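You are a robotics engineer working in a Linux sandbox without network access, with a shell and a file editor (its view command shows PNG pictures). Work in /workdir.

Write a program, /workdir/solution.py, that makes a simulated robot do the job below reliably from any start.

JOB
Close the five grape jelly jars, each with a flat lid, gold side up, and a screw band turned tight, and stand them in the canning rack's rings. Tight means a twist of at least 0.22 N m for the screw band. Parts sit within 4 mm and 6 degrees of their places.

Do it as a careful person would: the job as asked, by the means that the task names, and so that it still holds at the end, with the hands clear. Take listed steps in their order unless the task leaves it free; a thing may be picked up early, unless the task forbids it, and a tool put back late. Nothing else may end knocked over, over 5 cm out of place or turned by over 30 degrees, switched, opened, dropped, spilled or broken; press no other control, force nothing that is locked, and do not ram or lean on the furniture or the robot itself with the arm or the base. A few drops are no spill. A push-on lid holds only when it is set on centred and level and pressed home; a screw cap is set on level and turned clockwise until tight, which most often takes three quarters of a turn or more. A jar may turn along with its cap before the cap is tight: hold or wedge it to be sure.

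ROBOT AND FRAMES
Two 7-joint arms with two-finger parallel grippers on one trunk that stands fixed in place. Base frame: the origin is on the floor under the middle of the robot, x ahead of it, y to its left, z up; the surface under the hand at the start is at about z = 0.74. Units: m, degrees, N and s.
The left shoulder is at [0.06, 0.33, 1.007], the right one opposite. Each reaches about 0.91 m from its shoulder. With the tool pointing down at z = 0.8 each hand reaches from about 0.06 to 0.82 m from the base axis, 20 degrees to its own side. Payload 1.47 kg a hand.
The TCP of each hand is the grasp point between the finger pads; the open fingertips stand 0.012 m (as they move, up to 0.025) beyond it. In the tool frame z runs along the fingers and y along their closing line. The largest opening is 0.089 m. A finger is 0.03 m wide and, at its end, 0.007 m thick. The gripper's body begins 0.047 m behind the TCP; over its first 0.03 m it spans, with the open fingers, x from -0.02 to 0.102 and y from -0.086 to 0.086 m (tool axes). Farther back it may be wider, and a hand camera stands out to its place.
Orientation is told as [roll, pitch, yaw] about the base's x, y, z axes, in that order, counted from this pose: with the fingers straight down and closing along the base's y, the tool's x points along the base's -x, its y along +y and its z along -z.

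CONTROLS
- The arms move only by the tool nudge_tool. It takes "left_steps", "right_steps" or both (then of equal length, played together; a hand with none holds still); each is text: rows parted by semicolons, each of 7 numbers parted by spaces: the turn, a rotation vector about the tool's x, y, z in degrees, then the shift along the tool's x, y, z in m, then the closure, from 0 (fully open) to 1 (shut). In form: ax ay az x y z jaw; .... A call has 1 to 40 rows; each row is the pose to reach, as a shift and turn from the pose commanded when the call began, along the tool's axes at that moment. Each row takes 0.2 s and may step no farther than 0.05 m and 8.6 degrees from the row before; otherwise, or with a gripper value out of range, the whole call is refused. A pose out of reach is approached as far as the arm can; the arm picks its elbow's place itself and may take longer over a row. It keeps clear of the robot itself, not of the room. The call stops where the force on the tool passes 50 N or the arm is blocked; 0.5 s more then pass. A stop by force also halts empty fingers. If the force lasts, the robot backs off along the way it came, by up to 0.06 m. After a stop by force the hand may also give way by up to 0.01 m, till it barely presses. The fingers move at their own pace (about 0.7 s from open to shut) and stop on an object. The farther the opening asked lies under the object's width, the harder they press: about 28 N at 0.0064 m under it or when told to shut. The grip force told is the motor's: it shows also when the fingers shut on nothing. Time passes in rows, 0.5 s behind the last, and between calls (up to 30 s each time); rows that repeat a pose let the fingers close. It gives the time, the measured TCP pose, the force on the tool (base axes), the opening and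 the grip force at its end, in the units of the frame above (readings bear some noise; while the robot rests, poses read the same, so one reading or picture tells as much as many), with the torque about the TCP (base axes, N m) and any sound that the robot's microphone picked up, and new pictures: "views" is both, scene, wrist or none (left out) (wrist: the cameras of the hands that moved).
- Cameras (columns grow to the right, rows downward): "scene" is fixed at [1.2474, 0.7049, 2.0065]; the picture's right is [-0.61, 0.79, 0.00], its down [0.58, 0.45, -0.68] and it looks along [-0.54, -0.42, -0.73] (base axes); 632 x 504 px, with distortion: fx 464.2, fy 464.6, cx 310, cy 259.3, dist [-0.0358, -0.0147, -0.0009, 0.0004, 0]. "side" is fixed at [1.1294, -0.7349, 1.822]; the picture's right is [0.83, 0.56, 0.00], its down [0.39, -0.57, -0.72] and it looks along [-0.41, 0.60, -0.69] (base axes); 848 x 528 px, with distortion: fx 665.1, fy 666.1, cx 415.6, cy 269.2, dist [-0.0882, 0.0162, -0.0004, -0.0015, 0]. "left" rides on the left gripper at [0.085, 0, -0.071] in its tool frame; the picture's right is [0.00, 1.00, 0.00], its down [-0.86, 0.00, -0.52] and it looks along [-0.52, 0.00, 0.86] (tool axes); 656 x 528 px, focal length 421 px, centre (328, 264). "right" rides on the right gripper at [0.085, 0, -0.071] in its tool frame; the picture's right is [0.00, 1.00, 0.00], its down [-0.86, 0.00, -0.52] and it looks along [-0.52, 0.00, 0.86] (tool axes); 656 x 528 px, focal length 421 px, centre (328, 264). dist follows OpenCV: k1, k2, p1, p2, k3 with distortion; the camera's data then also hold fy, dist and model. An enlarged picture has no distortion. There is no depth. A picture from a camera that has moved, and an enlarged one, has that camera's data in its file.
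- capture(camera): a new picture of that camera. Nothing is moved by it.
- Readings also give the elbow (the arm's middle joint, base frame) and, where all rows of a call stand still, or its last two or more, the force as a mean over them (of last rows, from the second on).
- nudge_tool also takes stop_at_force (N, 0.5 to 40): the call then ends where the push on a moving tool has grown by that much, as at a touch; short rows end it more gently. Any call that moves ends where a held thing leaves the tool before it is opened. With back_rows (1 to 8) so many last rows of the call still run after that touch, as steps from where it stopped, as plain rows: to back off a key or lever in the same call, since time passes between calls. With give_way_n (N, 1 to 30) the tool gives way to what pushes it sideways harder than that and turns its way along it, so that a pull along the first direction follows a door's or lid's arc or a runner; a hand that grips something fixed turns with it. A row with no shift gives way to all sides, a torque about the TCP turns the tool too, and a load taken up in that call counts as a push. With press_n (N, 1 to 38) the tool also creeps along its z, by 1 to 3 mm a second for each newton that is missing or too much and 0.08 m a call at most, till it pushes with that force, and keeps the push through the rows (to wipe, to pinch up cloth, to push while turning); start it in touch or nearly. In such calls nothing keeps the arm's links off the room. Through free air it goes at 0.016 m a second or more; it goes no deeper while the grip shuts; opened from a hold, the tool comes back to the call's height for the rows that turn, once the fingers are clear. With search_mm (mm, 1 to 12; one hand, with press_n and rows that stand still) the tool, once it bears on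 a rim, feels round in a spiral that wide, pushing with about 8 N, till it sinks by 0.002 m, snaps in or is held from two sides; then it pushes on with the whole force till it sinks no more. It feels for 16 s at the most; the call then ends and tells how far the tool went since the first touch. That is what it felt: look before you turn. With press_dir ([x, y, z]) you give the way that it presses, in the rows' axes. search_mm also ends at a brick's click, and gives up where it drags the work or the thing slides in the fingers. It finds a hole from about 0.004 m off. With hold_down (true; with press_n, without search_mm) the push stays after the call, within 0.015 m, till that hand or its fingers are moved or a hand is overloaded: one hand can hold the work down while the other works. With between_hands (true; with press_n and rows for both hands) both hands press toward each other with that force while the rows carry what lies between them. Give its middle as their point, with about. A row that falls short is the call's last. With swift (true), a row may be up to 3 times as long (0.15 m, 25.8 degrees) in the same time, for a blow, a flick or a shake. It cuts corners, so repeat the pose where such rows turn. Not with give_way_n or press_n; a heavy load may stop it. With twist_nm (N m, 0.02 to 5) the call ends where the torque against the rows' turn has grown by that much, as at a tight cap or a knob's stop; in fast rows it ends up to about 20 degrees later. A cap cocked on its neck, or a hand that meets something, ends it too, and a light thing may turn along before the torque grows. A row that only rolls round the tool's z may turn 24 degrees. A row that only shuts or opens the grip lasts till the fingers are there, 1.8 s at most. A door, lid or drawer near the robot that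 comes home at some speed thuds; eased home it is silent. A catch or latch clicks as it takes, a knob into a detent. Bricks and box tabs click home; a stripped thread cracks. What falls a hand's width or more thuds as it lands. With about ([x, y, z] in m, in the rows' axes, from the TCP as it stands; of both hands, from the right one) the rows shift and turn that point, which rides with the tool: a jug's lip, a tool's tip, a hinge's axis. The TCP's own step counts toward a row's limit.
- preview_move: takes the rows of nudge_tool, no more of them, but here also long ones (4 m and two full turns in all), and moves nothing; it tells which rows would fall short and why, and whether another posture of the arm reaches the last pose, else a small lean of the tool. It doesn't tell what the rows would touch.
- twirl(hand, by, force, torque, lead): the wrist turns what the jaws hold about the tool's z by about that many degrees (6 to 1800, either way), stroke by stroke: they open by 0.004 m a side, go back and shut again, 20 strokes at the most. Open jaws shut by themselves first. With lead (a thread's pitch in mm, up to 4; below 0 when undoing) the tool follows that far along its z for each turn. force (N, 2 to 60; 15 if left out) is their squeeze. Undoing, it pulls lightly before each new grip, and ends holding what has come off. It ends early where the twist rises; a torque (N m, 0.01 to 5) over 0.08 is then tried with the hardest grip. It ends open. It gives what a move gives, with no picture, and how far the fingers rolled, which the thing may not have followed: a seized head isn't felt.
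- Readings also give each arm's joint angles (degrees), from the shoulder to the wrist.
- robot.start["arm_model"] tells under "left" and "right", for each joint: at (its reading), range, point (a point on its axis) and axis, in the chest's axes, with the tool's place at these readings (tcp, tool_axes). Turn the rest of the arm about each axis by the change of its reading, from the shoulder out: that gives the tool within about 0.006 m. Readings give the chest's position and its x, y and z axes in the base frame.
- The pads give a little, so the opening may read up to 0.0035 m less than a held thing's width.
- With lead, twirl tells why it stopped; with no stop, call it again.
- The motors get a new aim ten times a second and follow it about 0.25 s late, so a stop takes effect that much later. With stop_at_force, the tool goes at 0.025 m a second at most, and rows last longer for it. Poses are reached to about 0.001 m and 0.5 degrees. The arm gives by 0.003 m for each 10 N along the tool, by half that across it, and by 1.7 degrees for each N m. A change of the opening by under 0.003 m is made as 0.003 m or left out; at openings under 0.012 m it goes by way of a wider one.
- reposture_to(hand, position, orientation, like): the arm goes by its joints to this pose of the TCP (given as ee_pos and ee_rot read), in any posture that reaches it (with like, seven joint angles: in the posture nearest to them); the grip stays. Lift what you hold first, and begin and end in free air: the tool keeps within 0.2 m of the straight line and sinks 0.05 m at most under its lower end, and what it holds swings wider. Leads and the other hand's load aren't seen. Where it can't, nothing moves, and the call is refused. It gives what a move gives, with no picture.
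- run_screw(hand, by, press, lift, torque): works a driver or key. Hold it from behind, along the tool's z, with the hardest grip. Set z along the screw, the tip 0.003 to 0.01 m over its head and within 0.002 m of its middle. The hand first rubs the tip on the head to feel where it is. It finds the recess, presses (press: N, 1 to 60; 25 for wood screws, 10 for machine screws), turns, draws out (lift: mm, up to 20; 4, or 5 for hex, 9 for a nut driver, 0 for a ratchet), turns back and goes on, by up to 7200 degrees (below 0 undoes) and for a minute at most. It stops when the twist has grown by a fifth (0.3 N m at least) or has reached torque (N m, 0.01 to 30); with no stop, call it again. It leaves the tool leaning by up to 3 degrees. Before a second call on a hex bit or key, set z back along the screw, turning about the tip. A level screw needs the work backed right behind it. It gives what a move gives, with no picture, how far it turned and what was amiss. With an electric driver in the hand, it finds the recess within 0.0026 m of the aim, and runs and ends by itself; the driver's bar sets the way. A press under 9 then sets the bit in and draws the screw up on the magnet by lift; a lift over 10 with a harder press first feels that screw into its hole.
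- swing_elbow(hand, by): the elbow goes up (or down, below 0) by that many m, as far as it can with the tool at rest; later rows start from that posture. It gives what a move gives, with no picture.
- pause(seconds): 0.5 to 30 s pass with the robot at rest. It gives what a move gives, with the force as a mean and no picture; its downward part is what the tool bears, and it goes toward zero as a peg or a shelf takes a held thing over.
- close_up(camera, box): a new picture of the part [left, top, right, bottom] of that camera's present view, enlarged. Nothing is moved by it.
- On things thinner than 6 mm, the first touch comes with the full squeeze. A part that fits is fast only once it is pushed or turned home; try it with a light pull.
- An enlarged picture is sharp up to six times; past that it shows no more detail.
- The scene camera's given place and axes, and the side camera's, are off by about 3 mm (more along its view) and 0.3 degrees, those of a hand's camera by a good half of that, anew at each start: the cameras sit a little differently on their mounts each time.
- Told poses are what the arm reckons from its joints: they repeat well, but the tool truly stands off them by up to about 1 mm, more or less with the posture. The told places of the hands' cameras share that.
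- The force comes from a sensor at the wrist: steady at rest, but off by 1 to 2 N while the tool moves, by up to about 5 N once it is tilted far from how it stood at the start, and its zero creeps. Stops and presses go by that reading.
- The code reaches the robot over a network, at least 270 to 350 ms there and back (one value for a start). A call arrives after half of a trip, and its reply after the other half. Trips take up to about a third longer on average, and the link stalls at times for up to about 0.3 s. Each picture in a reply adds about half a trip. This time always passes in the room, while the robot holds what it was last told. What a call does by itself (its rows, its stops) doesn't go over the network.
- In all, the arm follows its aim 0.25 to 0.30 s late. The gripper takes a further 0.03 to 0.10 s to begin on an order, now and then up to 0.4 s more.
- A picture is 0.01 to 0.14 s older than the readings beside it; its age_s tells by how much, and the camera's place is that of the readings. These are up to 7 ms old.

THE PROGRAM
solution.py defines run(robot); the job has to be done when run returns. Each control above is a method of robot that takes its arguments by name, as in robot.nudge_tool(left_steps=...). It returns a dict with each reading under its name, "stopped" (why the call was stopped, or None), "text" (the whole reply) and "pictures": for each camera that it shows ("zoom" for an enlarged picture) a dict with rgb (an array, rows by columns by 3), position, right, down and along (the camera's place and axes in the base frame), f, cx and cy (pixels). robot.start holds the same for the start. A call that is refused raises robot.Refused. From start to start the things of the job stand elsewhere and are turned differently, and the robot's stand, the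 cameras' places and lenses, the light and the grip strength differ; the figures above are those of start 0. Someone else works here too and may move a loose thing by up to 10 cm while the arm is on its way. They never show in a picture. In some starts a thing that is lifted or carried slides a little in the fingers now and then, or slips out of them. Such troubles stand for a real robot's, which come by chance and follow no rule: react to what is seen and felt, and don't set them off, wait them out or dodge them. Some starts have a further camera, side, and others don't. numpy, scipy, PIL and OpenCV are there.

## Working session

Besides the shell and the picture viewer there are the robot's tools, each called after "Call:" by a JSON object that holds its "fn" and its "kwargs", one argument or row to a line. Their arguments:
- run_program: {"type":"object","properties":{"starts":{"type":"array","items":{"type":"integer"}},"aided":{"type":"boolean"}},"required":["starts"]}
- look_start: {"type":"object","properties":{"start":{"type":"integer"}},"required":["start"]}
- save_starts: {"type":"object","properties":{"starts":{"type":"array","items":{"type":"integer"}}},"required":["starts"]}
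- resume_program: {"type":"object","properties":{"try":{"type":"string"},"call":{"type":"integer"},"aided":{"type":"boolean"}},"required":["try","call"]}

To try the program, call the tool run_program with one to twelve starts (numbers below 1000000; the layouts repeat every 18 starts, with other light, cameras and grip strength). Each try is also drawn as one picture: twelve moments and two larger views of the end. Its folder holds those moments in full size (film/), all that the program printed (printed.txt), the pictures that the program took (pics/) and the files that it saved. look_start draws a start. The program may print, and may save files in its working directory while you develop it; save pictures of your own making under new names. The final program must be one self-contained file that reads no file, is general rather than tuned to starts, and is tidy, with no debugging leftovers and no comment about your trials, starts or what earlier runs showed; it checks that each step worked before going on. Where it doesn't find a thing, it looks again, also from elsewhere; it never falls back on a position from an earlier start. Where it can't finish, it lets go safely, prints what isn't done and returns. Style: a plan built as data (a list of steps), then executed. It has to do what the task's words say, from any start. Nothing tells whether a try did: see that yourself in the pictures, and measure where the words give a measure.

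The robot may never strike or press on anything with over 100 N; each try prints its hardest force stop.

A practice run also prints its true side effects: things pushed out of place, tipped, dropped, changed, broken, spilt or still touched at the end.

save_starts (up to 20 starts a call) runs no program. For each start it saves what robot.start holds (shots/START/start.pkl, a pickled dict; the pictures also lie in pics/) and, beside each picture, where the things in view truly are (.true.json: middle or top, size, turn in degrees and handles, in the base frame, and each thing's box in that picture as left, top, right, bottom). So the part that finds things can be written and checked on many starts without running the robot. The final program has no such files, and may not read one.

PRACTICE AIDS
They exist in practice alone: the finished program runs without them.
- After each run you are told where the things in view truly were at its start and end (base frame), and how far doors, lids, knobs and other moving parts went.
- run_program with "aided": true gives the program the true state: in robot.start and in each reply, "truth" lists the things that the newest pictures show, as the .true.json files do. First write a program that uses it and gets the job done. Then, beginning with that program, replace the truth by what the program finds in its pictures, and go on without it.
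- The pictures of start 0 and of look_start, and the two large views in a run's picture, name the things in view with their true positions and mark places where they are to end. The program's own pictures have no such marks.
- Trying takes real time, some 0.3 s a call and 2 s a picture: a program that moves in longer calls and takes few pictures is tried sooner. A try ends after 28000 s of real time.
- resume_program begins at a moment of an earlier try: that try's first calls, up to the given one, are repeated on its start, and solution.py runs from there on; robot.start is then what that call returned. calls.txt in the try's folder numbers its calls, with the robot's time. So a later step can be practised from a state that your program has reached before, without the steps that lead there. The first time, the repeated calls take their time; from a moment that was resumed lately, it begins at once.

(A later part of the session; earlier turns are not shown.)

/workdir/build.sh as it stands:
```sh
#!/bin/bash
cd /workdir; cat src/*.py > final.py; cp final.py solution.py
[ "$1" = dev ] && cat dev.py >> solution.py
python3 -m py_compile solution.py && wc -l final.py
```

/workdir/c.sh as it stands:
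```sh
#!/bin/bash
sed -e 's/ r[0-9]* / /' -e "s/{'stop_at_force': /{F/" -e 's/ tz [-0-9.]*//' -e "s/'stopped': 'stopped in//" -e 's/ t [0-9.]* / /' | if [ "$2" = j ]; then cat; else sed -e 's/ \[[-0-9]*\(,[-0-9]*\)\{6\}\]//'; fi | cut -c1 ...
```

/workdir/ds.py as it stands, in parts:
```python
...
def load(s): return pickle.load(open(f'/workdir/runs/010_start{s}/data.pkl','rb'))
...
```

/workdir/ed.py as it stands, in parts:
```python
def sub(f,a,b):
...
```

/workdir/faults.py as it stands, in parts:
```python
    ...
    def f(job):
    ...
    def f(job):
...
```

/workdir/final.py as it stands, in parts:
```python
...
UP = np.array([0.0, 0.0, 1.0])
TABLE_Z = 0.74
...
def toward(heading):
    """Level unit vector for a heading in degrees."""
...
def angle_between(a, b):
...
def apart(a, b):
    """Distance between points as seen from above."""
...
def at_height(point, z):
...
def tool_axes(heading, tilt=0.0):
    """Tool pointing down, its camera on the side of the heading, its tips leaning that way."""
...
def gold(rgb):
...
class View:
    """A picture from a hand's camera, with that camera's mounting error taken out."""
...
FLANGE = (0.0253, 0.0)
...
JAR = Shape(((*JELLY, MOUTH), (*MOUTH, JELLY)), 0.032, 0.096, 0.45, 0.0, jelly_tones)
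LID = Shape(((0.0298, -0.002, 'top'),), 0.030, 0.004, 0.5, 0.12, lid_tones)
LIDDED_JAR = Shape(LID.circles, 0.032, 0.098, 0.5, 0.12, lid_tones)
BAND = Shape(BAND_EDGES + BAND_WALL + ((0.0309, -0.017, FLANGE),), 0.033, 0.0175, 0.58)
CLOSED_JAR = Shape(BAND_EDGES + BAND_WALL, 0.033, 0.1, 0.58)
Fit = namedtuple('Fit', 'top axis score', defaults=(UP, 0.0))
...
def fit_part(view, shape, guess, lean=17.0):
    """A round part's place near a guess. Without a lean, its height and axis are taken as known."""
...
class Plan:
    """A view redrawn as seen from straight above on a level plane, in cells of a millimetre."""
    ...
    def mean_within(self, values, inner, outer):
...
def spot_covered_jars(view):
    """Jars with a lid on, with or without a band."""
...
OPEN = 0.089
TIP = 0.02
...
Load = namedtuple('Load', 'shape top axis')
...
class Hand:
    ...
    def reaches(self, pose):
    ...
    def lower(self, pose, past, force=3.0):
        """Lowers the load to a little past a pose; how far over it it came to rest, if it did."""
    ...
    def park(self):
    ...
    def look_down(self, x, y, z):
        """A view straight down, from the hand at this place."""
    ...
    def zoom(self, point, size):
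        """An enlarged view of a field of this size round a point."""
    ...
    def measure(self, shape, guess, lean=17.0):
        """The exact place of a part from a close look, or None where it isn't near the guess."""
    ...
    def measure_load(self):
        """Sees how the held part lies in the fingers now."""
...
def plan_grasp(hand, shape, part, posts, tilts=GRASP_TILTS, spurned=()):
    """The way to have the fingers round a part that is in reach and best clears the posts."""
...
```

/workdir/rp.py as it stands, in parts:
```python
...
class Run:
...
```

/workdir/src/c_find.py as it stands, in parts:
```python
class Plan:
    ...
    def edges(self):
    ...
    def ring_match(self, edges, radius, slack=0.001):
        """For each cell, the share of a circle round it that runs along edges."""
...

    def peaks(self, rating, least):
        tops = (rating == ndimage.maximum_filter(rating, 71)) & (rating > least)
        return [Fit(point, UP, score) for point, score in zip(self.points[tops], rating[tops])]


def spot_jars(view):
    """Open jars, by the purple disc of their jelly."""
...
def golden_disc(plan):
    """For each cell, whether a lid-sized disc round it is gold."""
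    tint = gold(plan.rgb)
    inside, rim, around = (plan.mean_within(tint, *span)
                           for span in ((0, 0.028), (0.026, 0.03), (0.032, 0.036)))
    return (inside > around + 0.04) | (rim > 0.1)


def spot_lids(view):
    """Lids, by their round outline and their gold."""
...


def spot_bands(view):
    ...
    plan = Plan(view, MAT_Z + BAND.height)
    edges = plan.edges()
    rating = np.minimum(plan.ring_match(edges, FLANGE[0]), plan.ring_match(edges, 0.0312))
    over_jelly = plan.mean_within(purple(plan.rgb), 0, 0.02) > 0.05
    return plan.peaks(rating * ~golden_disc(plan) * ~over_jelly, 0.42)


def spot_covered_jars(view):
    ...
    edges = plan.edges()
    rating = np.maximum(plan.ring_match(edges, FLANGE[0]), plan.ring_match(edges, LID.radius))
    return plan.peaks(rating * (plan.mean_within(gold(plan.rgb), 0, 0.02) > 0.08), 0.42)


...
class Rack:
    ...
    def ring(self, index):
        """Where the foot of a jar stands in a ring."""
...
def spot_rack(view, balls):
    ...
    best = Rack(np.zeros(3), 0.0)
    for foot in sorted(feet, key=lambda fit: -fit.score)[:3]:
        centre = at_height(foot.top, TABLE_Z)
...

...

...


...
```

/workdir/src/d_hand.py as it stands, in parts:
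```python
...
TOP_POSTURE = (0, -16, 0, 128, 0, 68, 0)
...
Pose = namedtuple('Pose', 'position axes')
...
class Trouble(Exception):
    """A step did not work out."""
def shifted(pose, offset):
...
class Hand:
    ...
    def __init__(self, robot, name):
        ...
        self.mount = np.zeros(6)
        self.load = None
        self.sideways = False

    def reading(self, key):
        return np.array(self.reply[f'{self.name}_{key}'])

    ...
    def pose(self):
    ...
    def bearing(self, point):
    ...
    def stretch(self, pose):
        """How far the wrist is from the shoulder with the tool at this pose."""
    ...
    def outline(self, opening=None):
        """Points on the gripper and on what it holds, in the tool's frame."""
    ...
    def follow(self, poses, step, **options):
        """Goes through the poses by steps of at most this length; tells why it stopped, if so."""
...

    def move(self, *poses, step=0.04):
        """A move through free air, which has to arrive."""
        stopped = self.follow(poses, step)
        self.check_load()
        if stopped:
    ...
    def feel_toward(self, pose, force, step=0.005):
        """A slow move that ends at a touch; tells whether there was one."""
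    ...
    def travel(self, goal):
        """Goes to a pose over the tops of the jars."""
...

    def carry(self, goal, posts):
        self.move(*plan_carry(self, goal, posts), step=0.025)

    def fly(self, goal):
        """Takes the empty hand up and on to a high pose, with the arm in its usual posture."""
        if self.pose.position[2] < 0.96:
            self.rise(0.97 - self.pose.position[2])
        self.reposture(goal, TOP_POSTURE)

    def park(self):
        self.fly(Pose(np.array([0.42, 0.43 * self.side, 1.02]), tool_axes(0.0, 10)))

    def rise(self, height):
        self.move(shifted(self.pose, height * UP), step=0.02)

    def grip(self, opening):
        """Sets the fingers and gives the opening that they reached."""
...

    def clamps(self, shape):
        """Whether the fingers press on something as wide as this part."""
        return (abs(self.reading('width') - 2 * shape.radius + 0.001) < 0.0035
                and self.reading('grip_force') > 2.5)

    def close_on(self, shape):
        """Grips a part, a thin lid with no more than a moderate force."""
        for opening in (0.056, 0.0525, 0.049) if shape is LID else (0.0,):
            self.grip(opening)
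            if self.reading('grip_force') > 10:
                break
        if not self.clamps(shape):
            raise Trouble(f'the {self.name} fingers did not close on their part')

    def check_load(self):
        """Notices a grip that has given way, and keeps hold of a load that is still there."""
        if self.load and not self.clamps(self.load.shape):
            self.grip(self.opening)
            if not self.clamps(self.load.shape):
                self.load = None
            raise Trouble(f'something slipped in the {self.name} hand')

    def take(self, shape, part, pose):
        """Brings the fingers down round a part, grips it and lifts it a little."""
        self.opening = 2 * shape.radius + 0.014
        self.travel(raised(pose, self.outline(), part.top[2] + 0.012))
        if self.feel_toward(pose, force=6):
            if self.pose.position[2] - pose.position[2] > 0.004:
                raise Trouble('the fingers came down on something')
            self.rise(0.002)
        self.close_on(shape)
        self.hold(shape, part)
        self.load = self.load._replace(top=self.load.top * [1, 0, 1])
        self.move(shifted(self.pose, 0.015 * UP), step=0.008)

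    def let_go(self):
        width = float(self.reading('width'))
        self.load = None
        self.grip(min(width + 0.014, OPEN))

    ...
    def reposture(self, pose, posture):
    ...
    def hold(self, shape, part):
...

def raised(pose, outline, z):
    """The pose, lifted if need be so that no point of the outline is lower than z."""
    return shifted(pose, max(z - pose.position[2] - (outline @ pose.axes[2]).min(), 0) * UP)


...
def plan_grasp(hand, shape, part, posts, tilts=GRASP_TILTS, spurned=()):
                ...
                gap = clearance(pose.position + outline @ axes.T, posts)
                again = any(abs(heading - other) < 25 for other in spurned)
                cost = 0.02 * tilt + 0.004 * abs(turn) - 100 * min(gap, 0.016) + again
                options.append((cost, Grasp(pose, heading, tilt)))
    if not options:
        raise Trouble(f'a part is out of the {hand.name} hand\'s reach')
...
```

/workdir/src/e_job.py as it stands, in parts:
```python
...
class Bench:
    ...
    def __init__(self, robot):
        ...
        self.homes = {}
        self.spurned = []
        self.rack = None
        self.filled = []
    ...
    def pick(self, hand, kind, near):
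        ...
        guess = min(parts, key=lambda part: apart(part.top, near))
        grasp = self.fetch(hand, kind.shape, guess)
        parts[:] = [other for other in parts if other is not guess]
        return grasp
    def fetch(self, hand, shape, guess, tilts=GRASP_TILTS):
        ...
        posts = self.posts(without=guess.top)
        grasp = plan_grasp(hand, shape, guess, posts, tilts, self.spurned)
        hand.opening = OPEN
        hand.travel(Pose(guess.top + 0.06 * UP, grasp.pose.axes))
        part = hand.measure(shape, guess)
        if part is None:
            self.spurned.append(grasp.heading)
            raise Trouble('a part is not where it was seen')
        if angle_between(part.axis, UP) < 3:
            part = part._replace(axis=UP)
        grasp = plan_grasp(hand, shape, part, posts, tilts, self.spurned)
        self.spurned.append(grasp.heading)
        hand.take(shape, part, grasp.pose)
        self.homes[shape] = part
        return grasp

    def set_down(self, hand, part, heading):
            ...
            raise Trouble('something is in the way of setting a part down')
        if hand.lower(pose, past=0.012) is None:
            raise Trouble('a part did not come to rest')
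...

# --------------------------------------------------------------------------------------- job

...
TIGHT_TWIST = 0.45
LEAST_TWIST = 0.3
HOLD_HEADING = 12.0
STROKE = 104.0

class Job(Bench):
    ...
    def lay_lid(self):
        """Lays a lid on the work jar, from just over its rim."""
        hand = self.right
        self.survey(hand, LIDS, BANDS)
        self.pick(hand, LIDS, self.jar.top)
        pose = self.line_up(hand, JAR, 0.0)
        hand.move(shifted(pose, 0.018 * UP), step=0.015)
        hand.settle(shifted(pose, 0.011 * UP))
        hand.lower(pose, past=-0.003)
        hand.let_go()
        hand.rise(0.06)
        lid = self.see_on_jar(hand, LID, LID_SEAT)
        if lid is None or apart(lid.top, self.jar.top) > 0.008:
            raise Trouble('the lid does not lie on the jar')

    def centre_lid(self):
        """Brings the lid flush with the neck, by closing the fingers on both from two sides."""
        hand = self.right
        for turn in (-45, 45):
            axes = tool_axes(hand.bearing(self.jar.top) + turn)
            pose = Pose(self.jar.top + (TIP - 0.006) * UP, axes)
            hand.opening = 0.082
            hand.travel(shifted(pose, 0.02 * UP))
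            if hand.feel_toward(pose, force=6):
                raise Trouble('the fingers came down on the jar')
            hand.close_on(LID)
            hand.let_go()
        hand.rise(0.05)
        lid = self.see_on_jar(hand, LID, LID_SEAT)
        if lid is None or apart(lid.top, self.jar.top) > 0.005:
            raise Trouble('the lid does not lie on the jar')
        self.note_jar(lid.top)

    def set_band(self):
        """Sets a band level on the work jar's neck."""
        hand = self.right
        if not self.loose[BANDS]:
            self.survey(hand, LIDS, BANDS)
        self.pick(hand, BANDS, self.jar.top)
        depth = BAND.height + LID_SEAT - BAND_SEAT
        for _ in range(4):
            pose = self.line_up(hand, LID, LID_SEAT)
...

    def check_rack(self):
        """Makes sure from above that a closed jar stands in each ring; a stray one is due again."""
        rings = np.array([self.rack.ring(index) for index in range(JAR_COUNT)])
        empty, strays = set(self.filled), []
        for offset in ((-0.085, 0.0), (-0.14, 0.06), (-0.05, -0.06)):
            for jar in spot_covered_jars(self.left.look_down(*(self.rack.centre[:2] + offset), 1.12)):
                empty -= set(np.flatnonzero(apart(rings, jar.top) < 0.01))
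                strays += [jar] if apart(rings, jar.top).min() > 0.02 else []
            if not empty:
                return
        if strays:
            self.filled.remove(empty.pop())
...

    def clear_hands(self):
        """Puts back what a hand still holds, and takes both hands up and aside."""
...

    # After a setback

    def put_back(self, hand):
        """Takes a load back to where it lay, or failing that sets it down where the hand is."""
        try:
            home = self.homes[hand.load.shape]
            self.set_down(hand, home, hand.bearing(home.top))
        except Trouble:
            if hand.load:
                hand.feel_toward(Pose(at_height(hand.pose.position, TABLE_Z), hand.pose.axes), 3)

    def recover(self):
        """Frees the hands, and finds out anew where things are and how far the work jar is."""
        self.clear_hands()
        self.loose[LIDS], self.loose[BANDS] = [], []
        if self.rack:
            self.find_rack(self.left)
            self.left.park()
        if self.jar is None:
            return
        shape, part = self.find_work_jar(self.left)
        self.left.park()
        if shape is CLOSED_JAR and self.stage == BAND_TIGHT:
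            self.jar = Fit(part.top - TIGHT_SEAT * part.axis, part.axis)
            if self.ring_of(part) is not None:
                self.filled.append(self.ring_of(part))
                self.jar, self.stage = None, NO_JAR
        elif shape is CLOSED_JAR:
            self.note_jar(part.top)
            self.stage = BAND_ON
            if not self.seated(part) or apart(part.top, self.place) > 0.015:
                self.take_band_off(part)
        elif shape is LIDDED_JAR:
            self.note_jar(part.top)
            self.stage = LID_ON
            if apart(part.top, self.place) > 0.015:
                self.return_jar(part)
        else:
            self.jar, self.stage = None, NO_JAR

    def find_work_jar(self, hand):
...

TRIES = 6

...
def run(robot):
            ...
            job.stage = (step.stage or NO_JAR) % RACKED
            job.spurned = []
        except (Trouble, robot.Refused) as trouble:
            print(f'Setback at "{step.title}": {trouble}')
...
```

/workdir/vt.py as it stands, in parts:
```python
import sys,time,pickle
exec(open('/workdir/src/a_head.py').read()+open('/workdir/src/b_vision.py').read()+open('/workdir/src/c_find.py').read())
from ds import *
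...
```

```bash
cd /workdir && cp -r src src_v2 && cat > /tmp/p1.py <<'EOF'
from ed import sub
# ---- hand
sub('d_hand.py', """        self.load = None
        self.sideways = False
""", """        self.load = None
        self.clamped = 0.0
        self.heavy = False
        self.sideways = False
""")
sub('d_hand.py', '''    def move(self, *poses, step=0.04):
        """A move through free air, which has to arrive."""
        stopped = self.follow(poses, step)
''', '''    def move(self, *poses, step=0.04, **options):
        """A move through free air, which has to arrive."""
        stopped = self.follow(poses, step, **options)
''')
sub('d_hand.py', '''    def carry(self, goal, posts):
        self.move(*plan_carry(self, goal, posts), step=0.025)

    def fly(self, goal):
        """Takes the empty hand up and on to a high pose, with the arm in its usual posture."""
        if self.pose.position[2] < 0.96:
            self.rise(0.97 - self.pose.position[2])
        self.reposture(goal, TOP_POSTURE)
''', '''    def carry(self, goal, posts):
        """Carries the load low; a jar stops at a touch, or where its weight leaves the hand."""
        guard = {'stop_at_force': 3.2} if self.heavy else {}
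        self.move(*plan_carry(self, goal, posts), step=0.025, **guard)

    def fly(self, goal):
        """Takes the empty hand up and on to a high pose, with the arm in its usual posture."""
        if self.pose.position[2] < 0.96:
            high = nearer = Pose(at_height(self.pose.position, 0.97), self.pose.axes)
            while self.stretch(nearer) > 0.64 and apart(nearer.position, high.position) < 0.15:
                nearer = shifted(nearer, -0.01 * toward(self.bearing(high.position)))
            self.follow([high, nearer], step=0.02)
            if self.pose.position[2] < 0.93:
                raise Trouble(f'the {self.name} hand does not come up')
        self.reposture(goal, TOP_POSTURE)
''')
sub('d_hand.py', '''    def clamps(self, shape):
        """Whether the fingers press on something as wide as this part."""
        return (abs(self.reading('width') - 2 * shape.radius + 0.001) < 0.0035
                and self.reading('grip_force') > 2.5)

    def close_on(self, shape):
        """Grips a part, a thin lid with no more than a moderate force."""
        for opening in (0.056, 0.0525, 0.049) if shape is LID else (0.0,):
            self.grip(opening)
            if self.reading('grip_force') > 10:
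                break
        if not self.clamps(shape):
            raise Trouble(f'the {self.name} fingers did not close on their part')

    def check_load(self):
        """Notices a grip that has given way, and keeps hold of a load that is still there."""
        if self.load and not self.clamps(self.load.shape):
            self.grip(self.opening)
            if not self.clamps(self.load.shape):
                self.load = None
            raise Trouble(f'something slipped in the {self.name} hand')

    def take(self, shape, part, pose):
        """Brings the fingers down round a part, grips it and lifts it a little."""
        self.opening = 2 * shape.radius + 0.014
        self.travel(raised(pose, self.outline(), part.top[2] + 0.012))
        if self.feel_toward(pose, force=6):
            if self.pose.position[2] - pose.position[2] > 0.004:
                raise Trouble('the fingers came down on something')
            self.rise(0.002)
        self.close_on(shape)
        self.hold(shape, part)
        self.load = self.load._replace(top=self.load.top * [1, 0, 1])
        self.move(shifted(self.pose, 0.015 * UP), step=0.008)

    def let_go(self):
        width = float(self.reading('width'))
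        self.load = None
''', '''    def clamps(self, width, play):
        """Whether the fingers press on something of about this width."""
        return abs(self.reading('width') - width) < play and self.reading('grip_force') > 2.5

    def close_on(self, shape, play=0.0035):
        """Grips a part, a thin lid with no more than a moderate force; tells the width."""
        for opening in (0.056, 0.0525, 0.049) if shape is LID else (0.0,):
            self.clamped = self.grip(opening)
            if self.reading('grip_force') > 10:
                break
        if not self.clamps(2 * shape.radius - 0.001, play):
            raise Trouble(f'the {self.name} fingers did not close on their part')
        return self.clamped

    def check_load(self):
        """Notices a grip that has given way, and keeps hold of a load that is still there."""
        if self.load and not self.clamps(self.clamped, play=0.002):
            self.clamped = self.grip(self.opening)
            if not self.clamps(2 * self.load.shape.radius, play=0.009):
                self.load = None
            raise Trouble(f'something slipped in the {self.name} hand')

    def take(self, shape, part, pose):
        """Brings the fingers down round a part, grips it and lifts it a little."""
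        self.opening = 2 * shape.radius + 0.014
        self.travel(raised(pose, self.outline(), part.top[2] + 0.012, part.axis))
        if self.feel_toward(pose, force=6):
            if self.pose.position[2] - pose.position[2] > 0.004:
                raise Trouble('the fingers came down on something')
            self.rise(0.002)
        unladen = self.reading('wrist_force')[2]
        self.close_on(shape)
        self.hold(shape, part)
        self.load = self.load._replace(top=self.load.top * [1, 0, 1])
        self.heavy = shape.height > BAND.height
        self.move(shifted(self.pose, 0.015 * UP), step=0.008)
        self.heavy = unladen - self.reading('wrist_force')[2] > 2

    def let_go(self):
        width = float(self.reading('width'))
        self.load = None
''')
sub('d_hand.py', '''def raised(pose, outline, z):
    """The pose, lifted if need be so that no point of the outline is lower than z."""
    return shifted(pose, max(z - pose.position[2] - (outline @ pose.axes[2]).min(), 0) * UP)
''', '''def raised(pose, outline, z, along=UP):
    """The pose, lifted if need be so that no point of the outline is lower than z."""
    lowest = pose.position[2] + (outline @ pose.axes[2]).min()
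    return shifted(pose, max(z - lowest, 0) * along / along[2])
''')
sub('d_hand.py', '''                again = any(abs(heading - other) < 25 for other in spurned)
                cost = 0.02 * tilt + 0.004 * abs(turn) - 100 * min(gap, 0.016) + again
                options.append((cost, Grasp(pose, heading, tilt)))
''', '''                again = sum(abs(heading - other) < 25 for other in spurned)
                uneven = abs(axes[2, 1]) * (5 if shape is LID else 1)
                cost = 0.02 * tilt + 0.004 * abs(turn) - 100 * min(gap, 0.016) + again + uneven
                options.append((cost, Grasp(pose, heading, tilt)))
''')
# ---- find
sub('c_find.py', '''    edges = plan.edges()
    rating = np.minimum(plan.ring_match(edges, FLANGE[0]), plan.ring_match(edges, 0.0312))
    over_jelly''', '''    over_jelly''')
sub('c_find.py', '''    return plan.peaks(rating * ~golden_disc(plan) * ~over_jelly, 0.42)''',
 '''    return plan.peaks(flange(plan, plan.edges()) * ~golden_disc(plan) * ~over_jelly, 0.42)''')
sub('c_find.py', '''def spot_lids(view):''', '''def flange(plan, edges):
    """For each cell, how well both edges of a band's flange run round it."""
    return np.minimum(plan.ring_match(edges, FLANGE[0]), plan.ring_match(edges, 0.0312))


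def spot_lids(view):''')
sub('c_find.py', '''np.maximum(plan.ring_match(edges, FLANGE[0]), plan.ring_match(edges, LID.radius))''',
 '''np.maximum(flange(plan, edges), plan.ring_match(edges, LID.radius))''')
EOF
python3 - <<'EOF'
import sys; sys.path.insert(0,'/workdir'); exec(open('/tmp/p1.py').read())
EOF
cat ed.py rp.py | head -70; ls runs/019_start1/pics | tail -5; cat runs/019_start1/pics/$(ls runs/019_start1/pics | grep left.json | tail -1) | head -c 900
```

```text
def sub(f,a,b):
    f='/workdir/src/'+f; s=open(f).read(); assert s.count(a)==1,(f,a,s.count(a))
    open(f,'w').write(s.replace(a,b))
import json,glob,re,time,sys
exec(''.join(open(f'/workdir/src/{n}.py').read() for n in ('a_head','b_vision','c_find')))
from PIL import Image
np.set_printoptions(suppress=True,linewidth=200)
class Run:
    def __init__(s,pre):
        s.d=d=glob.glob(f'/workdir/runs/{pre}*')[0]
        calls=[int(l.split()[0]) for l in open(d+'/calls.txt') if 'capture' in l or 'close_up' in l]
        pics=sorted([p for p in glob.glob(d+'/pics/*.png') if '/000_' not in p],key=lambda p:int(p.split('/')[-1].split('_')[0]))
        s.pic=dict(zip(calls,pics)); s.log=open(d+'/log.txt').read().split('\n')
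        s.fits=[]; s.mount={'l':np.zeros(6),'r':np.zeros(6)}; s.hand={}; s.mounts={}; h='r'
        num=lambda t:np.array([float(x) for x in t.split()])
        for l in s.log:
            m=re.match(r'(\d+) \w+ ([lr]) ',l)
            if m:
                h=m[2]
                for k in range(1,4): s.hand[int(m[1])+k]=h; s.mounts[int(m[1])+k]=s.mount[h]
            m=re.match(r' +mount \[(.*?)\] \[(.*?)\]',l)
            if m: s.mount[h]=np.r_[num(m[1])/1e3,np.radians(num(m[2]))]
            m=re.match(r' +(fit|lvl) (\d+) (\w+) \[(.*?)\] tilt (\S+) score (\S+) moved \[(.*?)\](?: ERR \[(.*?)\] (\S+))?',l)
            if m: s.fits.append(dict(kind=m[1],n=int(m[2]),name=m[3],top=num(m[4]),tilt=float(m[5]),score=float(m[6]),guess=num(m[4])-num(m[7])/1e3,err=num(m[8]) if m[8] else None))
    def view(s,n):
        p=s.pic[n]; j=json.load(open(p[:-4]+'.json')); j['rgb']=np.array(Image.open(p).convert('RGB'))
        return View(j,s.mounts[n])
def draw(view,shape,f,text=''):
    im=view.rgb.astype(np.uint8).copy(); T=swing(UP,f.axis); P,_=shape.outline((view.origin-f.top)@T)
    for p in view.project(f.top+P@T.T): cv2.circle(im,tuple(int(v) for v in np.rint(np.clip(p,-999,1999)*16)),20,(255,0,0),-1,cv2.LINE_AA,4)
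    cv2.putText(im,text,(5,60),0,1,(0,255,255),2); return im
703_zoom.png
707_left.json
707_left.png
712_scene.json
712_scene.png
{"position": [0.597, 0.1339, 1.2242], "right": [-0.0029, -1.0, -0.0011], "down": [-1.0, 0.0029, 0.0002], "along": [-0.0002, 0.0011, -1.0], "f": 420.8, "cx": 328.0, "cy": 264.0, "age_s": 0.034}
```

```bash
cd /workdir && cat > t40.py <<'EOF'
exec(open('rp.py').read())
from multiprocessing import Pool
def one(d):
    out=[]
    R=Run(d.split('/')[-1]+'') if False else None
    pics=sorted([p for p in glob.glob(d+'/pics/*_left.png') if '/000_' not in p],key=lambda p:int(p.split('/')[-1].split('_')[0]))
    for p in (pics[-1:] if '019' in d else pics):
        j=json.load(open(p[:-4]+'.json'))
        if j['position'][2]<1.15: continue
        j['rgb']=np.array(Image.open(p).convert('RGB')); v=View(j,np.zeros(6))
        out.append((d[-11:],p.split('/')[-1][:3],[(int(f.top[0]*1e3),int(f.top[1]*1e3),round(float(f.score),2)) for f in spot_covered_jars(v)]))
    return out
ds=sorted(glob.glob('runs/019_start*'))+['runs/020_start%d'%k for k in (2,3,9,10,14)]
with Pool(6) as P:
    for o in P.map(one,ds):
        for l in o:
            if l[2] or '019' in l[0]: print(*l)
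EOF
python3 t40.py; grep -h "END flat lid" runs/020_start{2,3,9,10,14}/log.txt | grep -E "0\.8[0-9]*\]"
```

```text
/019_start1 707 [(678, 67, 0.8), (592, 82, 0.82), (719, 144, 0.8), (579, 170, 0.79), (659, 207, 0.74)]
019_start10 722 [(662, 65, 0.87), (746, 83, 0.73), (615, 140, 0.84), (755, 173, 0.77), (674, 209, 0.71)]
019_start11 736 [(732, 73, 0.86), (649, 101, 0.83), (786, 145, 0.77), (649, 189, 0.75), (731, 217, 0.7)]
019_start12 740 [(623, 95, 0.86), (538, 116, 0.88), (670, 168, 0.83), (533, 205, 0.79), (614, 236, 0.8)]
019_start13 730 [(770, 171, 0.81), (682, 184, 0.82), (807, 248, 0.76), (667, 270, 0.84), (744, 309, 0.72)]
019_start15 708 [(633, 70, 0.94), (551, 97, 0.81), (687, 140, 0.8), (550, 185, 0.81), (634, 212, 0.76)]
019_start17 710 [(646, 64, 0.84), (564, 94, 0.85), (700, 132, 0.76), (568, 182, 0.79), (651, 206, 0.76)]
/019_start2 721 [(600, -27, 0.88), (687, -9, 0.87), (557, 50, 0.81), (696, 78, 0.82), (615, 116, 0.77)]
/019_start3 735 [(620, 137, 0.82), (710, 144, 0.9), (588, 219, 0.92), (731, 229, 0.77), (656, 275, 0.84)]
/019_start4 747 [(736, 67, 0.82), (652, 93, 0.81), (785, 140, 0.79), (649, 180, 0.74), (732, 209, 0.64)]
/019_start5 747 [(704, 116, 0.81), (620, 144, 0.81), (757, 186, 0.67), (621, 232, 0.74), (706, 258, 0.64)]
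/019_start7 721 [(700, 5, 0.88), (621, 30, 0.47), (753, 74, 0.8), (619, 123, 0.8), (701, 147, 0.79)]
/020_start2 014 [(611, -98, 0.52)]
/020_start2 060 [(589, -182, 0.43), (588, -110, 0.45), (652, 0, 0.57), (661, 72, 0.56), (593, 105, 0.51)]
/020_start2 133 [(663, -221, 0.46), (585, -186, 0.43), (655, -151, 0.46), (585, -111, 0.42), (652, 3, 0.58), (660, 80, 0.56), (591, 110, 0.53)]
/020_start2 151 [(663, -220, 0.44), (586, -186, 0.46), (585, -111, 0.45), (651, 2, 0.54), (661, 79, 0.54), (591, 111, 0.64)]
/020_start2 167 [(663, -220, 0.45), (587, -187, 0.49), (587, -113, 0.46), (651, 3, 0.59), (660, 80, 0.54), (590, 111, 0.58)]
/020_start3 009 [(621, 177, 0.77), (696, 181, 0.71), (714, 257, 0.76)]
/020_start3 011 [(651, -128, 0.42), (651, -53, 0.42), (651, 21, 0.46), (617, 139, 0.8), (693, 143, 0.71), (589, 209, 0.78), (712, 214, 0.55), (646, 257, 0.57)]
/020_start3 052 [(619, 177, 0.76), (697, 182, 0.69), (714, 257, 0.77)]
/020_start3 054 [(604, 148, 0.69), (677, 151, 0.56), (631, 201, 0.46), (577, 215, 0.68), (696, 222, 0.58), (633, 262, 0.49)]
/020_start3 170 [(629, -134, 0.44), (707, -93, 0.44), (598, 135, 0.7), (675, 138, 0.65), (483, 166, 0.92), (570, 206, 0.71), (694, 211, 0.56), (630, 252, 0.52)]
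/020_start9 011 [(696, -90, 0.45), (775, -50, 0.43), (775, 25, 0.44), (696, 58, 0.44), (724, 155, 0.64), (768, 216, 0.57), (648, 252, 0.7), (722, 277, 0.53)]
/020_start9 054 [(717, 169, 0.57), (759, 229, 0.58), (644, 265, 0.72), (714, 287, 0.59)]
/020_start9 197 [(797, 230, 0.85)]
/020_start9 199 [(717, 170, 0.62), (786, 230, 0.44), (643, 264, 0.66), (713, 288, 0.55)]
/020_start9 255 [(797, 229, 0.83)]
/020_start9 270 [(797, 230, 0.8)]
/020_start9 272 [(768, 51, 0.46), (717, 178, 0.61), (796, 230, 0.71), (715, 301, 0.51)]
/020_start9 274 [(796, 229, 0.86)]
020_start10 009 [(736, 209, 0.62)]
020_start10 012 [(732, -130, 0.44), (732, -54, 0.45), (727, 91, 0.54), (733, 168, 0.56), (661, 196, 0.55)]
020_start10 052 [(735, 209, 0.61)]
020_start10 055 [(643, 77, 0.61), (714, 92, 0.62), (720, 166, 0.53), (654, 195, 0.44)]
020_start10 149 [(636, 72, 0.57), (709, 88, 0.61), (485, 131, 0.59), (595, 138, 0.5), (645, 195, 0.47)]
020_start14 011 [(662, -15, 0.45), (668, 142, 0.62), (554, 192, 0.79), (628, 208, 0.6)]
020_start14 054 [(593, 89, 0.69), (527, 119, 0.72), (642, 143, 0.6), (531, 192, 0.63), (603, 208, 0.51)]
END flat lid [0.484, 0.166, 0.836] -59.0 0
END flat lid [0.792, 0.233, 0.841] -50.0 0
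END flat lid [0.737, 0.302, 0.841] -51.0 0
END flat lid [0.486, 0.132, 0.838] -49.0 0
END flat lid [0.464, 0.057, 0.837] -11.0 3
```

```bash
cd /workdir && cat > t41.py <<'EOF'
exec(open('rp.py').read())
from multiprocessing import Pool
def one(d):
    out=[]
    pics=sorted([p for p in glob.glob(d+'/pics/*_left.png') if '/000_' not in p],key=lambda p:int(p.split('/')[-1].split('_')[0]))
    for true,p in [(1,pics[-1])]+[(0,p) for p in pics[:4]]:
        j=json.load(open(p[:-4]+'.json'))
        if j['position'][2]<1.15: continue
        j['rgb']=np.array(Image.open(p).convert('RGB')); v=View(j,np.zeros(6))
        plan=Plan(v,TABLE_Z+0.103); t=gold(plan.rgb); a=plan.mean_within(t,0,0.022); b=plan.mean_within(t,0.034,0.042)/np.maximum(plan.mean_within(np.ones_like(t),0.034,0.042),.1)
        for f in spot_covered_jars(v):
            i=np.unravel_index(apart(plan.points,f.top).argmin(),t.shape); out.append((true,f.score,a[i],a[i]-b[i]))
    return out
with Pool(6) as P: r=np.array(sum(P.map(one,sorted(glob.glob('runs/019_start*'))),[]))
for k in (1,0):
    x=r[r[:,0]==k]; print(k,len(x)); print(np.percentile(x[:,1:],[0,5,25,50,75,95,100],axis=0).round(3).T)
EOF
python3 t41.py
```

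```text
1 60
[[0.471 0.665 0.765 0.801 0.835 0.882 0.941]
 [0.076 0.1   0.143 0.164 0.175 0.184 0.187]
 [0.024 0.047 0.075 0.096 0.104 0.116 0.121]]
0 65
[[ 0.421  0.422  0.452  0.53   0.6    0.765  0.828]
 [ 0.08   0.08   0.084  0.091  0.131  0.157  0.168]
 [-0.006 -0.001  0.001  0.003  0.098  0.134  0.143]]
```

```bash
cd /workdir && cat > /tmp/p2.py <<'EOF'
from ed import sub
sub('c_find.py', '''    return plan.peaks(rating * (plan.mean_within(gold(plan.rgb), 0, 0.02) > 0.08), 0.42)
''', '''    tint = gold(plan.rgb)
    golden = plan.mean_within(tint, 0, 0.022) > plan.mean_within(tint, 0.034, 0.042) + 0.015
    return plan.peaks(rating * golden, 0.45)
''')
sub('c_find.py', '''    def peaks(self, rating, least):
        tops = (rating == ndimage.maximum_filter(rating, 71)) & (rating > least)
        return [Fit(point, UP, score) for point, score in zip(self.points[tops], rating[tops])]
''', '''    def peaks(self, rating, least):
        """The places that are rated best in their surroundings, the very best first."""
        tops = (rating == ndimage.maximum_filter(rating, 71)) & (rating > least)
        fits = [Fit(point, UP, score) for point, score in zip(self.points[tops], rating[tops])]
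        return sorted(fits, key=lambda fit: -fit.score)
''')
sub('c_find.py', "    for foot in sorted(feet, key=lambda fit: -fit.score)[:3]:", "    for foot in feet[:3]:")
J='e_job.py'
sub(J, '''        grasp = self.fetch(hand, kind.shape, guess)
        parts[:]''', '''        self.homes[kind.shape] = guess
        grasp = self.fetch(hand, kind.shape, guess)
        parts[:]''')
sub(J, '''        grasp = plan_grasp(hand, shape, guess, posts, tilts, self.spurned)
        hand.opening = OPEN
        hand.travel(Pose(guess.top + 0.06 * UP, grasp.pose.axes))
        part = hand.measure(shape, guess)
        if part is None:
            self.spurned.append(grasp.heading)
            raise Trouble('a part is not where it was seen')
        if angle_between(part.axis, UP) < 3:
            part = part._replace(axis=UP)
        grasp = plan_grasp(hand, shape, part, posts, tilts, self.spurned)
        self.spurned.append(grasp.heading)
        hand.take(shape, part, grasp.pose)
        self.homes[shape] = part
        return grasp
''', '''        spurned = [heading for top, heading in self.failed_grasps if apart(top, guess.top) < 0.025]
        grasp = plan_grasp(hand, shape, guess, posts, tilts, spurned)
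        try:
            hand.opening = OPEN
            hand.travel(Pose(guess.top + 0.06 * UP, grasp.pose.axes))
            part = hand.measure(shape, guess)
            if part is None:
                raise Trouble('a part is not where it was seen')
            if angle_between(part.axis, UP) < 3:
                part = part._replace(axis=UP)
            grasp = plan_grasp(hand, shape, part, posts, tilts, spurned)
            hand.take(shape, part, grasp.pose)
        except Trouble:
            self.failed_grasps.append((guess.top, grasp.heading))
            raise
        return grasp
''')
sub(J, "        self.spurned = []\n        self.rack = None", "        self.failed_grasps = []\n        self.rack = None")
sub(J, "            job.spurned = []\n", "")
sub(J, "        if hand.lower(pose, past=0.012) is None:", "        if hand.lower(pose, past=0.06) is None:")
sub(J, '''        hand = self.right
        for turn in (-45, 45):
            axes = tool_axes(hand.bearing(self.jar.top) + turn)
            pose = Pose(self.jar.top + (TIP - 0.006) * UP, axes)
            hand.opening = 0.082
            hand.travel(shifted(pose, 0.02 * UP))
            if hand.feel_toward(pose, force=6):
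                raise Trouble('the fingers came down on the jar')
            hand.close_on(LID)
            hand.let_go()
        hand.rise(0.05)
        lid = self.see_on_jar(hand, LID, LID_SEAT)
        if lid is None or apart(lid.top, self.jar.top) > 0.005:
            raise Trouble('the lid does not lie on the jar')
        self.note_jar(lid.top)
''', '''        hand = self.right
        widths = {turn: self.pinch_neck(hand, turn, depth=0.006) for turn in (-45, 45)}
        if max(widths.values()) > FLUSH_WIDTH:
            self.lift_lid(hand, min(widths, key=widths.get))
            raise Trouble('the lid had caught on the rim')
        hand.rise(0.05)
        lid = self.see_on_jar(hand, LID, LID_SEAT)
        if lid is None or apart(lid.top, self.jar.top) > 0.005:
            raise Trouble('the lid does not lie on the jar')
        self.note_jar(lid.top)

    def neck_pose(self, hand, turn, depth):
        """The pose with the fingertips this far under the work jar's rim."""
        axes = tool_axes(hand.bearing(self.jar.top) + turn)
        return Pose(self.jar.top + (TIP - depth) * UP, axes)

    def pinch_neck(self, hand, turn, depth):
        """Closes the fingers on lid and neck and opens them again; tells the width they had."""
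        pose = self.neck_pose(hand, turn, depth)
        hand.opening = 0.082
        hand.travel(shifted(pose, 0.02 * UP))
        if hand.feel_toward(pose, force=6):
            raise Trouble('the fingers came down on the jar')
        width = hand.close_on(LID, play=0.009)
        hand.let_go()
        return width

    def lift_lid(self, hand, turn):
        """Takes a lid that is caught askew off the work jar, by the edge that stands proud."""
        for depth in (0.0, -0.001, -0.002):
            pose = self.neck_pose(hand, turn, depth)
            hand.take(LID, Fit(self.jar.top + LID.height * UP), pose)
            if not hand.heavy:
                hand.rise(0.04)
                hand.measure_load()
                return
            hand.lower(pose, past=0.005)
            hand.let_go()
''')
sub(J, "LEAST_TWIST = 0.3\n", "LEAST_TWIST = 0.3\nFLUSH_WIDTH = 0.0608\n")
a=open('/workdir/src/'+J).read()
i=a.index('    def check_rack(self):'); j=a.index('    def clear_hands(self):')
a=a[:i]+'''    def check_rack(self):
        """Looks at each ring once more; a jar that doesn't stand in it is due again."""
        for index in sorted(self.filled):
            rim = self.rack.ring(index) + JAR.height * UP
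            shape, part = self.recognise(self.left, rim)
            if shape is not CLOSED_JAR or self.ring_of(part) != index:
                self.filled.remove(index)
                self.jar, self.stage = Fit(rim), BAND_TIGHT
                raise Trouble('a jar does not show in its ring')

'''+a[j:]
i=a.index('    # After a setback'); j=a.index('# ------------------------------------------------------------------------------------'+'-- plan')
a=a[:i]+'''    # After a setback

    def put_back(self, hand):
        """Takes a load, which may hang lower now, back to where it lay or else straight down."""
        shape, top, axis = hand.load
        hand.load = Load(shape, top - (top - TIP * UP) @ axis * axis, axis)
        home = self.homes.get(shape, Fit(self.place + shape.height * UP))
        try:
            self.set_down(hand, home, hand.bearing(home.top))
        except Trouble:
            if hand.load:
                hand.feel_toward(Pose(at_height(hand.pose.position, TABLE_Z), hand.pose.axes), 3)

    def recover(self):
        """Frees the hands, and finds out anew where things are and how far the work jar is."""
        self.clear_hands()
        self.loose[LIDS], self.loose[BANDS] = [], []
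        if self.rack:
            self.find_rack(self.left)
        shape, part = self.find_work_jar(self.left) if self.jar else (None, None)
        self.left.park()
        in_place = part is not None and apart(part.top, self.place) < 0.015
        if shape is CLOSED_JAR and self.stage == BAND_TIGHT:
            self.jar = Fit(part.top - TIGHT_SEAT * part.axis, part.axis)
            if self.ring_of(part) is not None:
                self.filled.append(self.ring_of(part))
                self.jar, self.stage = None, NO_JAR
        elif shape is CLOSED_JAR:
            self.note_jar(part.top)
            self.stage = BAND_ON
            if not (in_place and self.seated(part)):
                self.lift_band(part)
                raise Trouble('the band had to come off again')
        elif shape is LIDDED_JAR:
            self.stage = LID_ON
            if not in_place:
                self.note_jar(part.top)
                self.fetch(self.left, LIDDED_JAR, part)
                self.note_jar(self.place)
                raise Trouble('the jar has to go back to the work place')
            self.note_jar((part.top + self.jar.top) / 2)
        elif in_place and angle_between(part.axis, UP) < 3:
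            self.note_jar(part.top)
            self.stage = JAR_OPEN
        else:
            self.jar, self.stage = None, NO_JAR

    def find_work_jar(self, hand):
        """What the top of the work jar looks like now, and its place; an open one may be missed."""
        found = self.recognise(hand, self.jar.top)
        racked = [self.rack.ring(index) for index in self.filled]
        for offset in ((-0.05, 0.0), (0.08, 0.03), (-0.02, -0.12), (-0.02, 0.14)):
            if found[0]:
                return found
            for jar in spot_covered_jars(hand.look_down(*(self.place[:2] + offset), 1.17)):
                if not found[0] and all(apart(jar.top, ring) > 0.02 for ring in racked):
                    found = self.recognise(hand, jar.top - BAND_SEAT / 2 * UP)
        if not found[0] and self.stage == BAND_TIGHT:
            raise Trouble('the closed jar is not to be seen standing')
        return found

    def recognise(self, hand, rim):
        """The shape and the place of the top of a jar with its rim about there, if there is one."""
        poses = [Pose(rim + 0.075 * UP, tool_axes(hand.bearing(rim), tilt)) for tilt in (10, 30, 50)]
        poses = [pose for pose in poses if hand.reaches(pose)]
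        if not poses:
            return None, None
        hand.opening = OPEN
        hand.travel(poses[0])
        view = hand.zoom(rim, 0.11)
        band = fit_part(view, CLOSED_JAR, Fit(rim + BAND_SEAT * UP), lean=30)
        if band.score > CLOSED_JAR.least_score:
            return CLOSED_JAR, band
        fits = [(shape, fit_part(view, shape, Fit(rim), lean=30)) for shape in (LIDDED_JAR, JAR)]
        shape, fit = max(fits, key=lambda pair: pair[1].score - pair[0].least_score)
        return (shape, fit) if fit.score > shape.least_score + 0.05 else (None, None)

    def lift_band(self, band):
        """Takes the band off the work jar; where its thread has caught, the jar comes along."""
        hand = self.right
        self.fetch(hand, BAND, band)
        if hand.heavy:
            hand.load = hand.load._replace(shape=CLOSED_JAR)
            self.note_jar(self.place)
        hand.rise(0.01)


'''+a[j:]
open('/workdir/src/'+J,'w').write(a)
sub(J,'TRIES = 6','TRIES = 8')
EOF
python3 - <<'EOF'
import sys; sys.path.insert(0,'/workdir'); exec(open('/tmp/p2.py').read())
EOF
./build.sh dev; grep -E "^==|TROUBLE|FAULT|TRUTH|recovered" runs/020_start13/log.txt | cut -c1-130 | tail -28; grep -B7 -E "^206 " runs/020_start13/log.txt | ./c.sh 150;  grep -A12 -E "^206 " runs/020_start13/log.txt | ./c.sh 150
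```

```text
1485 final.py
   recovered stage 0 None
== bring jar 1 to the work place call 86 real 321 in calls 278
== lay a lid on jar 1 call 113 real 380 in calls 335
!!!! TROUBLE 131 the right fingers did not close on their part
== RECOVER call 131 stage 1
   recovered stage 0 None
== bring jar 1 to the work place call 143 real 473 in calls 423
== lay a lid on jar 1 call 170 real 540 in calls 487
!!!! TROUBLE 179 the fingers came down on something
== RECOVER call 179 stage 1
   recovered stage 0 None
== bring jar 1 to the work place call 191 real 601 in calls 543
!!!! TROUBLE 206 the left fingers did not close on their part
== RECOVER call 206 stage 0
   recovered stage 0 None
== bring jar 1 to the work place call 215 real 657 in calls 597
== lay a lid on jar 1 call 236 real 721 in calls 660
!!!! TROUBLE 250 the fingers came down on something
== RECOVER call 250 stage 1
   recovered stage 0 None
== bring jar 1 to the work place call 262 real 802 in calls 734
== lay a lid on jar 1 call 289 real 861 in calls 790
!!!! TROUBLE 298 the fingers came down on something
== RECOVER call 298 stage 1
   recovered stage 0 None
== bring jar 1 to the work place call 310 real 909 in calls 832
== lay a lid on jar 1 call 337 real 965 in calls 887
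!!!! TROUBLE 346 the fingers came down on something
198 repos l 1  [0.481,0.549,1.17] [-0.1,30.9,-179.9] [-0.3,0.6,0.0] w 0.0889 0.0 
200 repos l 1  [0.5002,0.101,1.17] [0.0,30.9,-179.9] [-0.3,0.7,0.1] w 0.0889 0.0 
   survey 201 ('jar', [(689, 462), (603, 529), (728, 588), (543, 620), (485, 197)])
202 nudge l 11  [0.4848,0.1963,0.9043] [0.0,0.1,162.6] [-0.1,0.1,0.6] w 0.0889 0.0 
   fit 203 jar [0.4836 0.1982 0.8348] tilt 0.4 score 0.72 moved [-1.4  1.2 -9.2] ERR [-0.6 -0.1 -1.2] 0
204 nudge l 3  [0.484,0.198,0.8665] [0.0,0.0,162.6] [0.1,0.1,0.4] w 0.0779 0.0 
205 nudge l 14 {F6} [0.4838,0.1984,0.805] [0.0,0.1,162.7] [0.2,0.2,0.4] w 0.0779 0.1 
206 nudge l 1  [0.4839,0.1984,0.8052] [0.0,0.1,162.7] [0.2,0.2,0.5] w 0.0 18.4 
206 nudge l 1  [0.4839,0.1984,0.8052] [0.0,0.1,162.7] [0.2,0.2,0.5] w 0.0 18.4 
!!!! TROUBLE 206 the left fingers did not close on their part
== RECOVER call 206 stage 0
207 nudge l 1  [0.4839,0.1984,0.8052] [0.0,0.1,162.7] [0.2,0.2,0.5] w 0.0141 0.0 
208 nudge l 10  [0.484,0.1981,0.9702] [0.0,0.1,162.7] [0.0,0.1,0.5] w 0.0141 0.0 
209 repos l 1  [0.421,0.4292,1.0201] [0.0,10.1,179.7] [-0.1,0.2,0.3] w 0.0141 0.0 
210 nudge 1  [0.4201,-0.4299,1.02] [0.0,10.1,180.0] [0.2,-0.1,0.1] w 0.0885 0.0 r2 
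211 repos 1  [0.4201,-0.4299,1.02] [0.0,10.1,180.0] [0.3,-0.3,0.2] w 0.0885 0.1 r1 
212 nudge l 1  [0.4202,0.4299,1.0202] [0.0,10.2,-179.9] [-0.2,0.2,0.3] w 0.0889 0.0 
213 repos l 1  [0.673,0.2362,0.9902] [-0.1,30.8,-179.8] [-0.5,0.8,0.0] w 0.0889 0.0 
   rack 214 [0.7327 0.2358 0.7395] 81.7 score 0.78 moved [0.1 0.1 0.1] ERR [-0.3  0.8 -0.5] 0.7
215 repos l 1  [0.4195,0.4301,1.0203] [0.0,9.9,-179.9] [0.1,0.6,0.7] w 0.0889 0.1 
   recovered stage 0 None
```

```bash
cd /workdir && grep -E "survey" runs/020_start13/log.txt | cut -c1-150 | sed -n 8,14p; sed -n '/def fetch/,/def line_up/p' src/e_job.py | head -5 >/dev/null; grep -n "spurned" faults.py
```

```text
   survey 175 ('lid', [(669, -135), (749, -91), (669, -46), (749, -1), (478, 76)]) ('band', [(518, -183), (586, -91), (506, -46), (587, -1), (530, 105
   survey 201 ('jar', [(689, 462), (603, 529), (728, 588), (543, 620), (485, 197)])
   survey 219 ('jar', [(690, 462), (602, 528), (728, 588), (543, 620), (552, 271)])
   survey 246 ('lid', [(669, -135), (749, -91), (669, -46), (749, -1), (473, 79)]) ('band', [(518, -183), (586, -91), (506, -46), (587, -1), (530, 105
   survey 272 ('jar', [(689, 462), (603, 528), (728, 589), (543, 620), (486, 197)])
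   survey 294 ('lid', [(670, -135), (750, -91), (669, -46), (749, -1), (479, 76)]) ('band', [(518, -183), (586, -91), (506, -46), (587, -1), (530, 106
   survey 320 ('jar', [(689, 462), (603, 528), (727, 589), (543, 620), (486, 196)])
10:    homes, sp, jar = dict(job.homes), list(job.spurned), job.jar
11:    f(); job.homes, job.spurned, job.jar = homes, sp, jar
```

```bash
cd /workdir && for d in runs/019_start*; do grep -A22 "^== stand jar 5" $d/log.txt | grep " rack " | awk '{for(i=1;i<=NF;i++) if($i=="score") printf "%s ", $(i+1)}'; echo -n "| "; done; echo; echo "band lowering: stopped / all"; cat runs/019_start*/log.txt | awk '/^== /{s=$2} s=="set" && /stop_at_force.: 5/{n++; if(/stopped/)k++} END{print k,n}'; cat runs/019_start*/log.txt | awk '/^== /{s=$2} s=="lay" && /stop_at_force.: 3/{n++; if(/stopped/)k++} END{print "lid",k,n}';  cat runs/019_start*/log.txt | awk '/^== /{s=$2} s=="centre" && / w 0.0[56][0-9]* [12][0-9]\./{for(i=1;i<=NF;i++) if($i=="w") print $(i+1)}' | sort | uniq -c | tr '\n' ' '
```

```text
0.82 0.87 | 0.77 0.87 | 0.78 0.85 | 0.85 0.87 | 0.8 0.9 | 0.81 0.87 | 0.81 0.88 | 0.85 0.9 | 0.84 0.9 | 0.84 0.85 | 0.76 0.85 | 0.79 0.86 | 
band lowering: stopped / all
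9 60
lid  60
     14 0.0588       8 0.0589      15 0.0591      24 0.0592      14 0.0593       5 0.0595      26 0.0596      18 0.0597 
```

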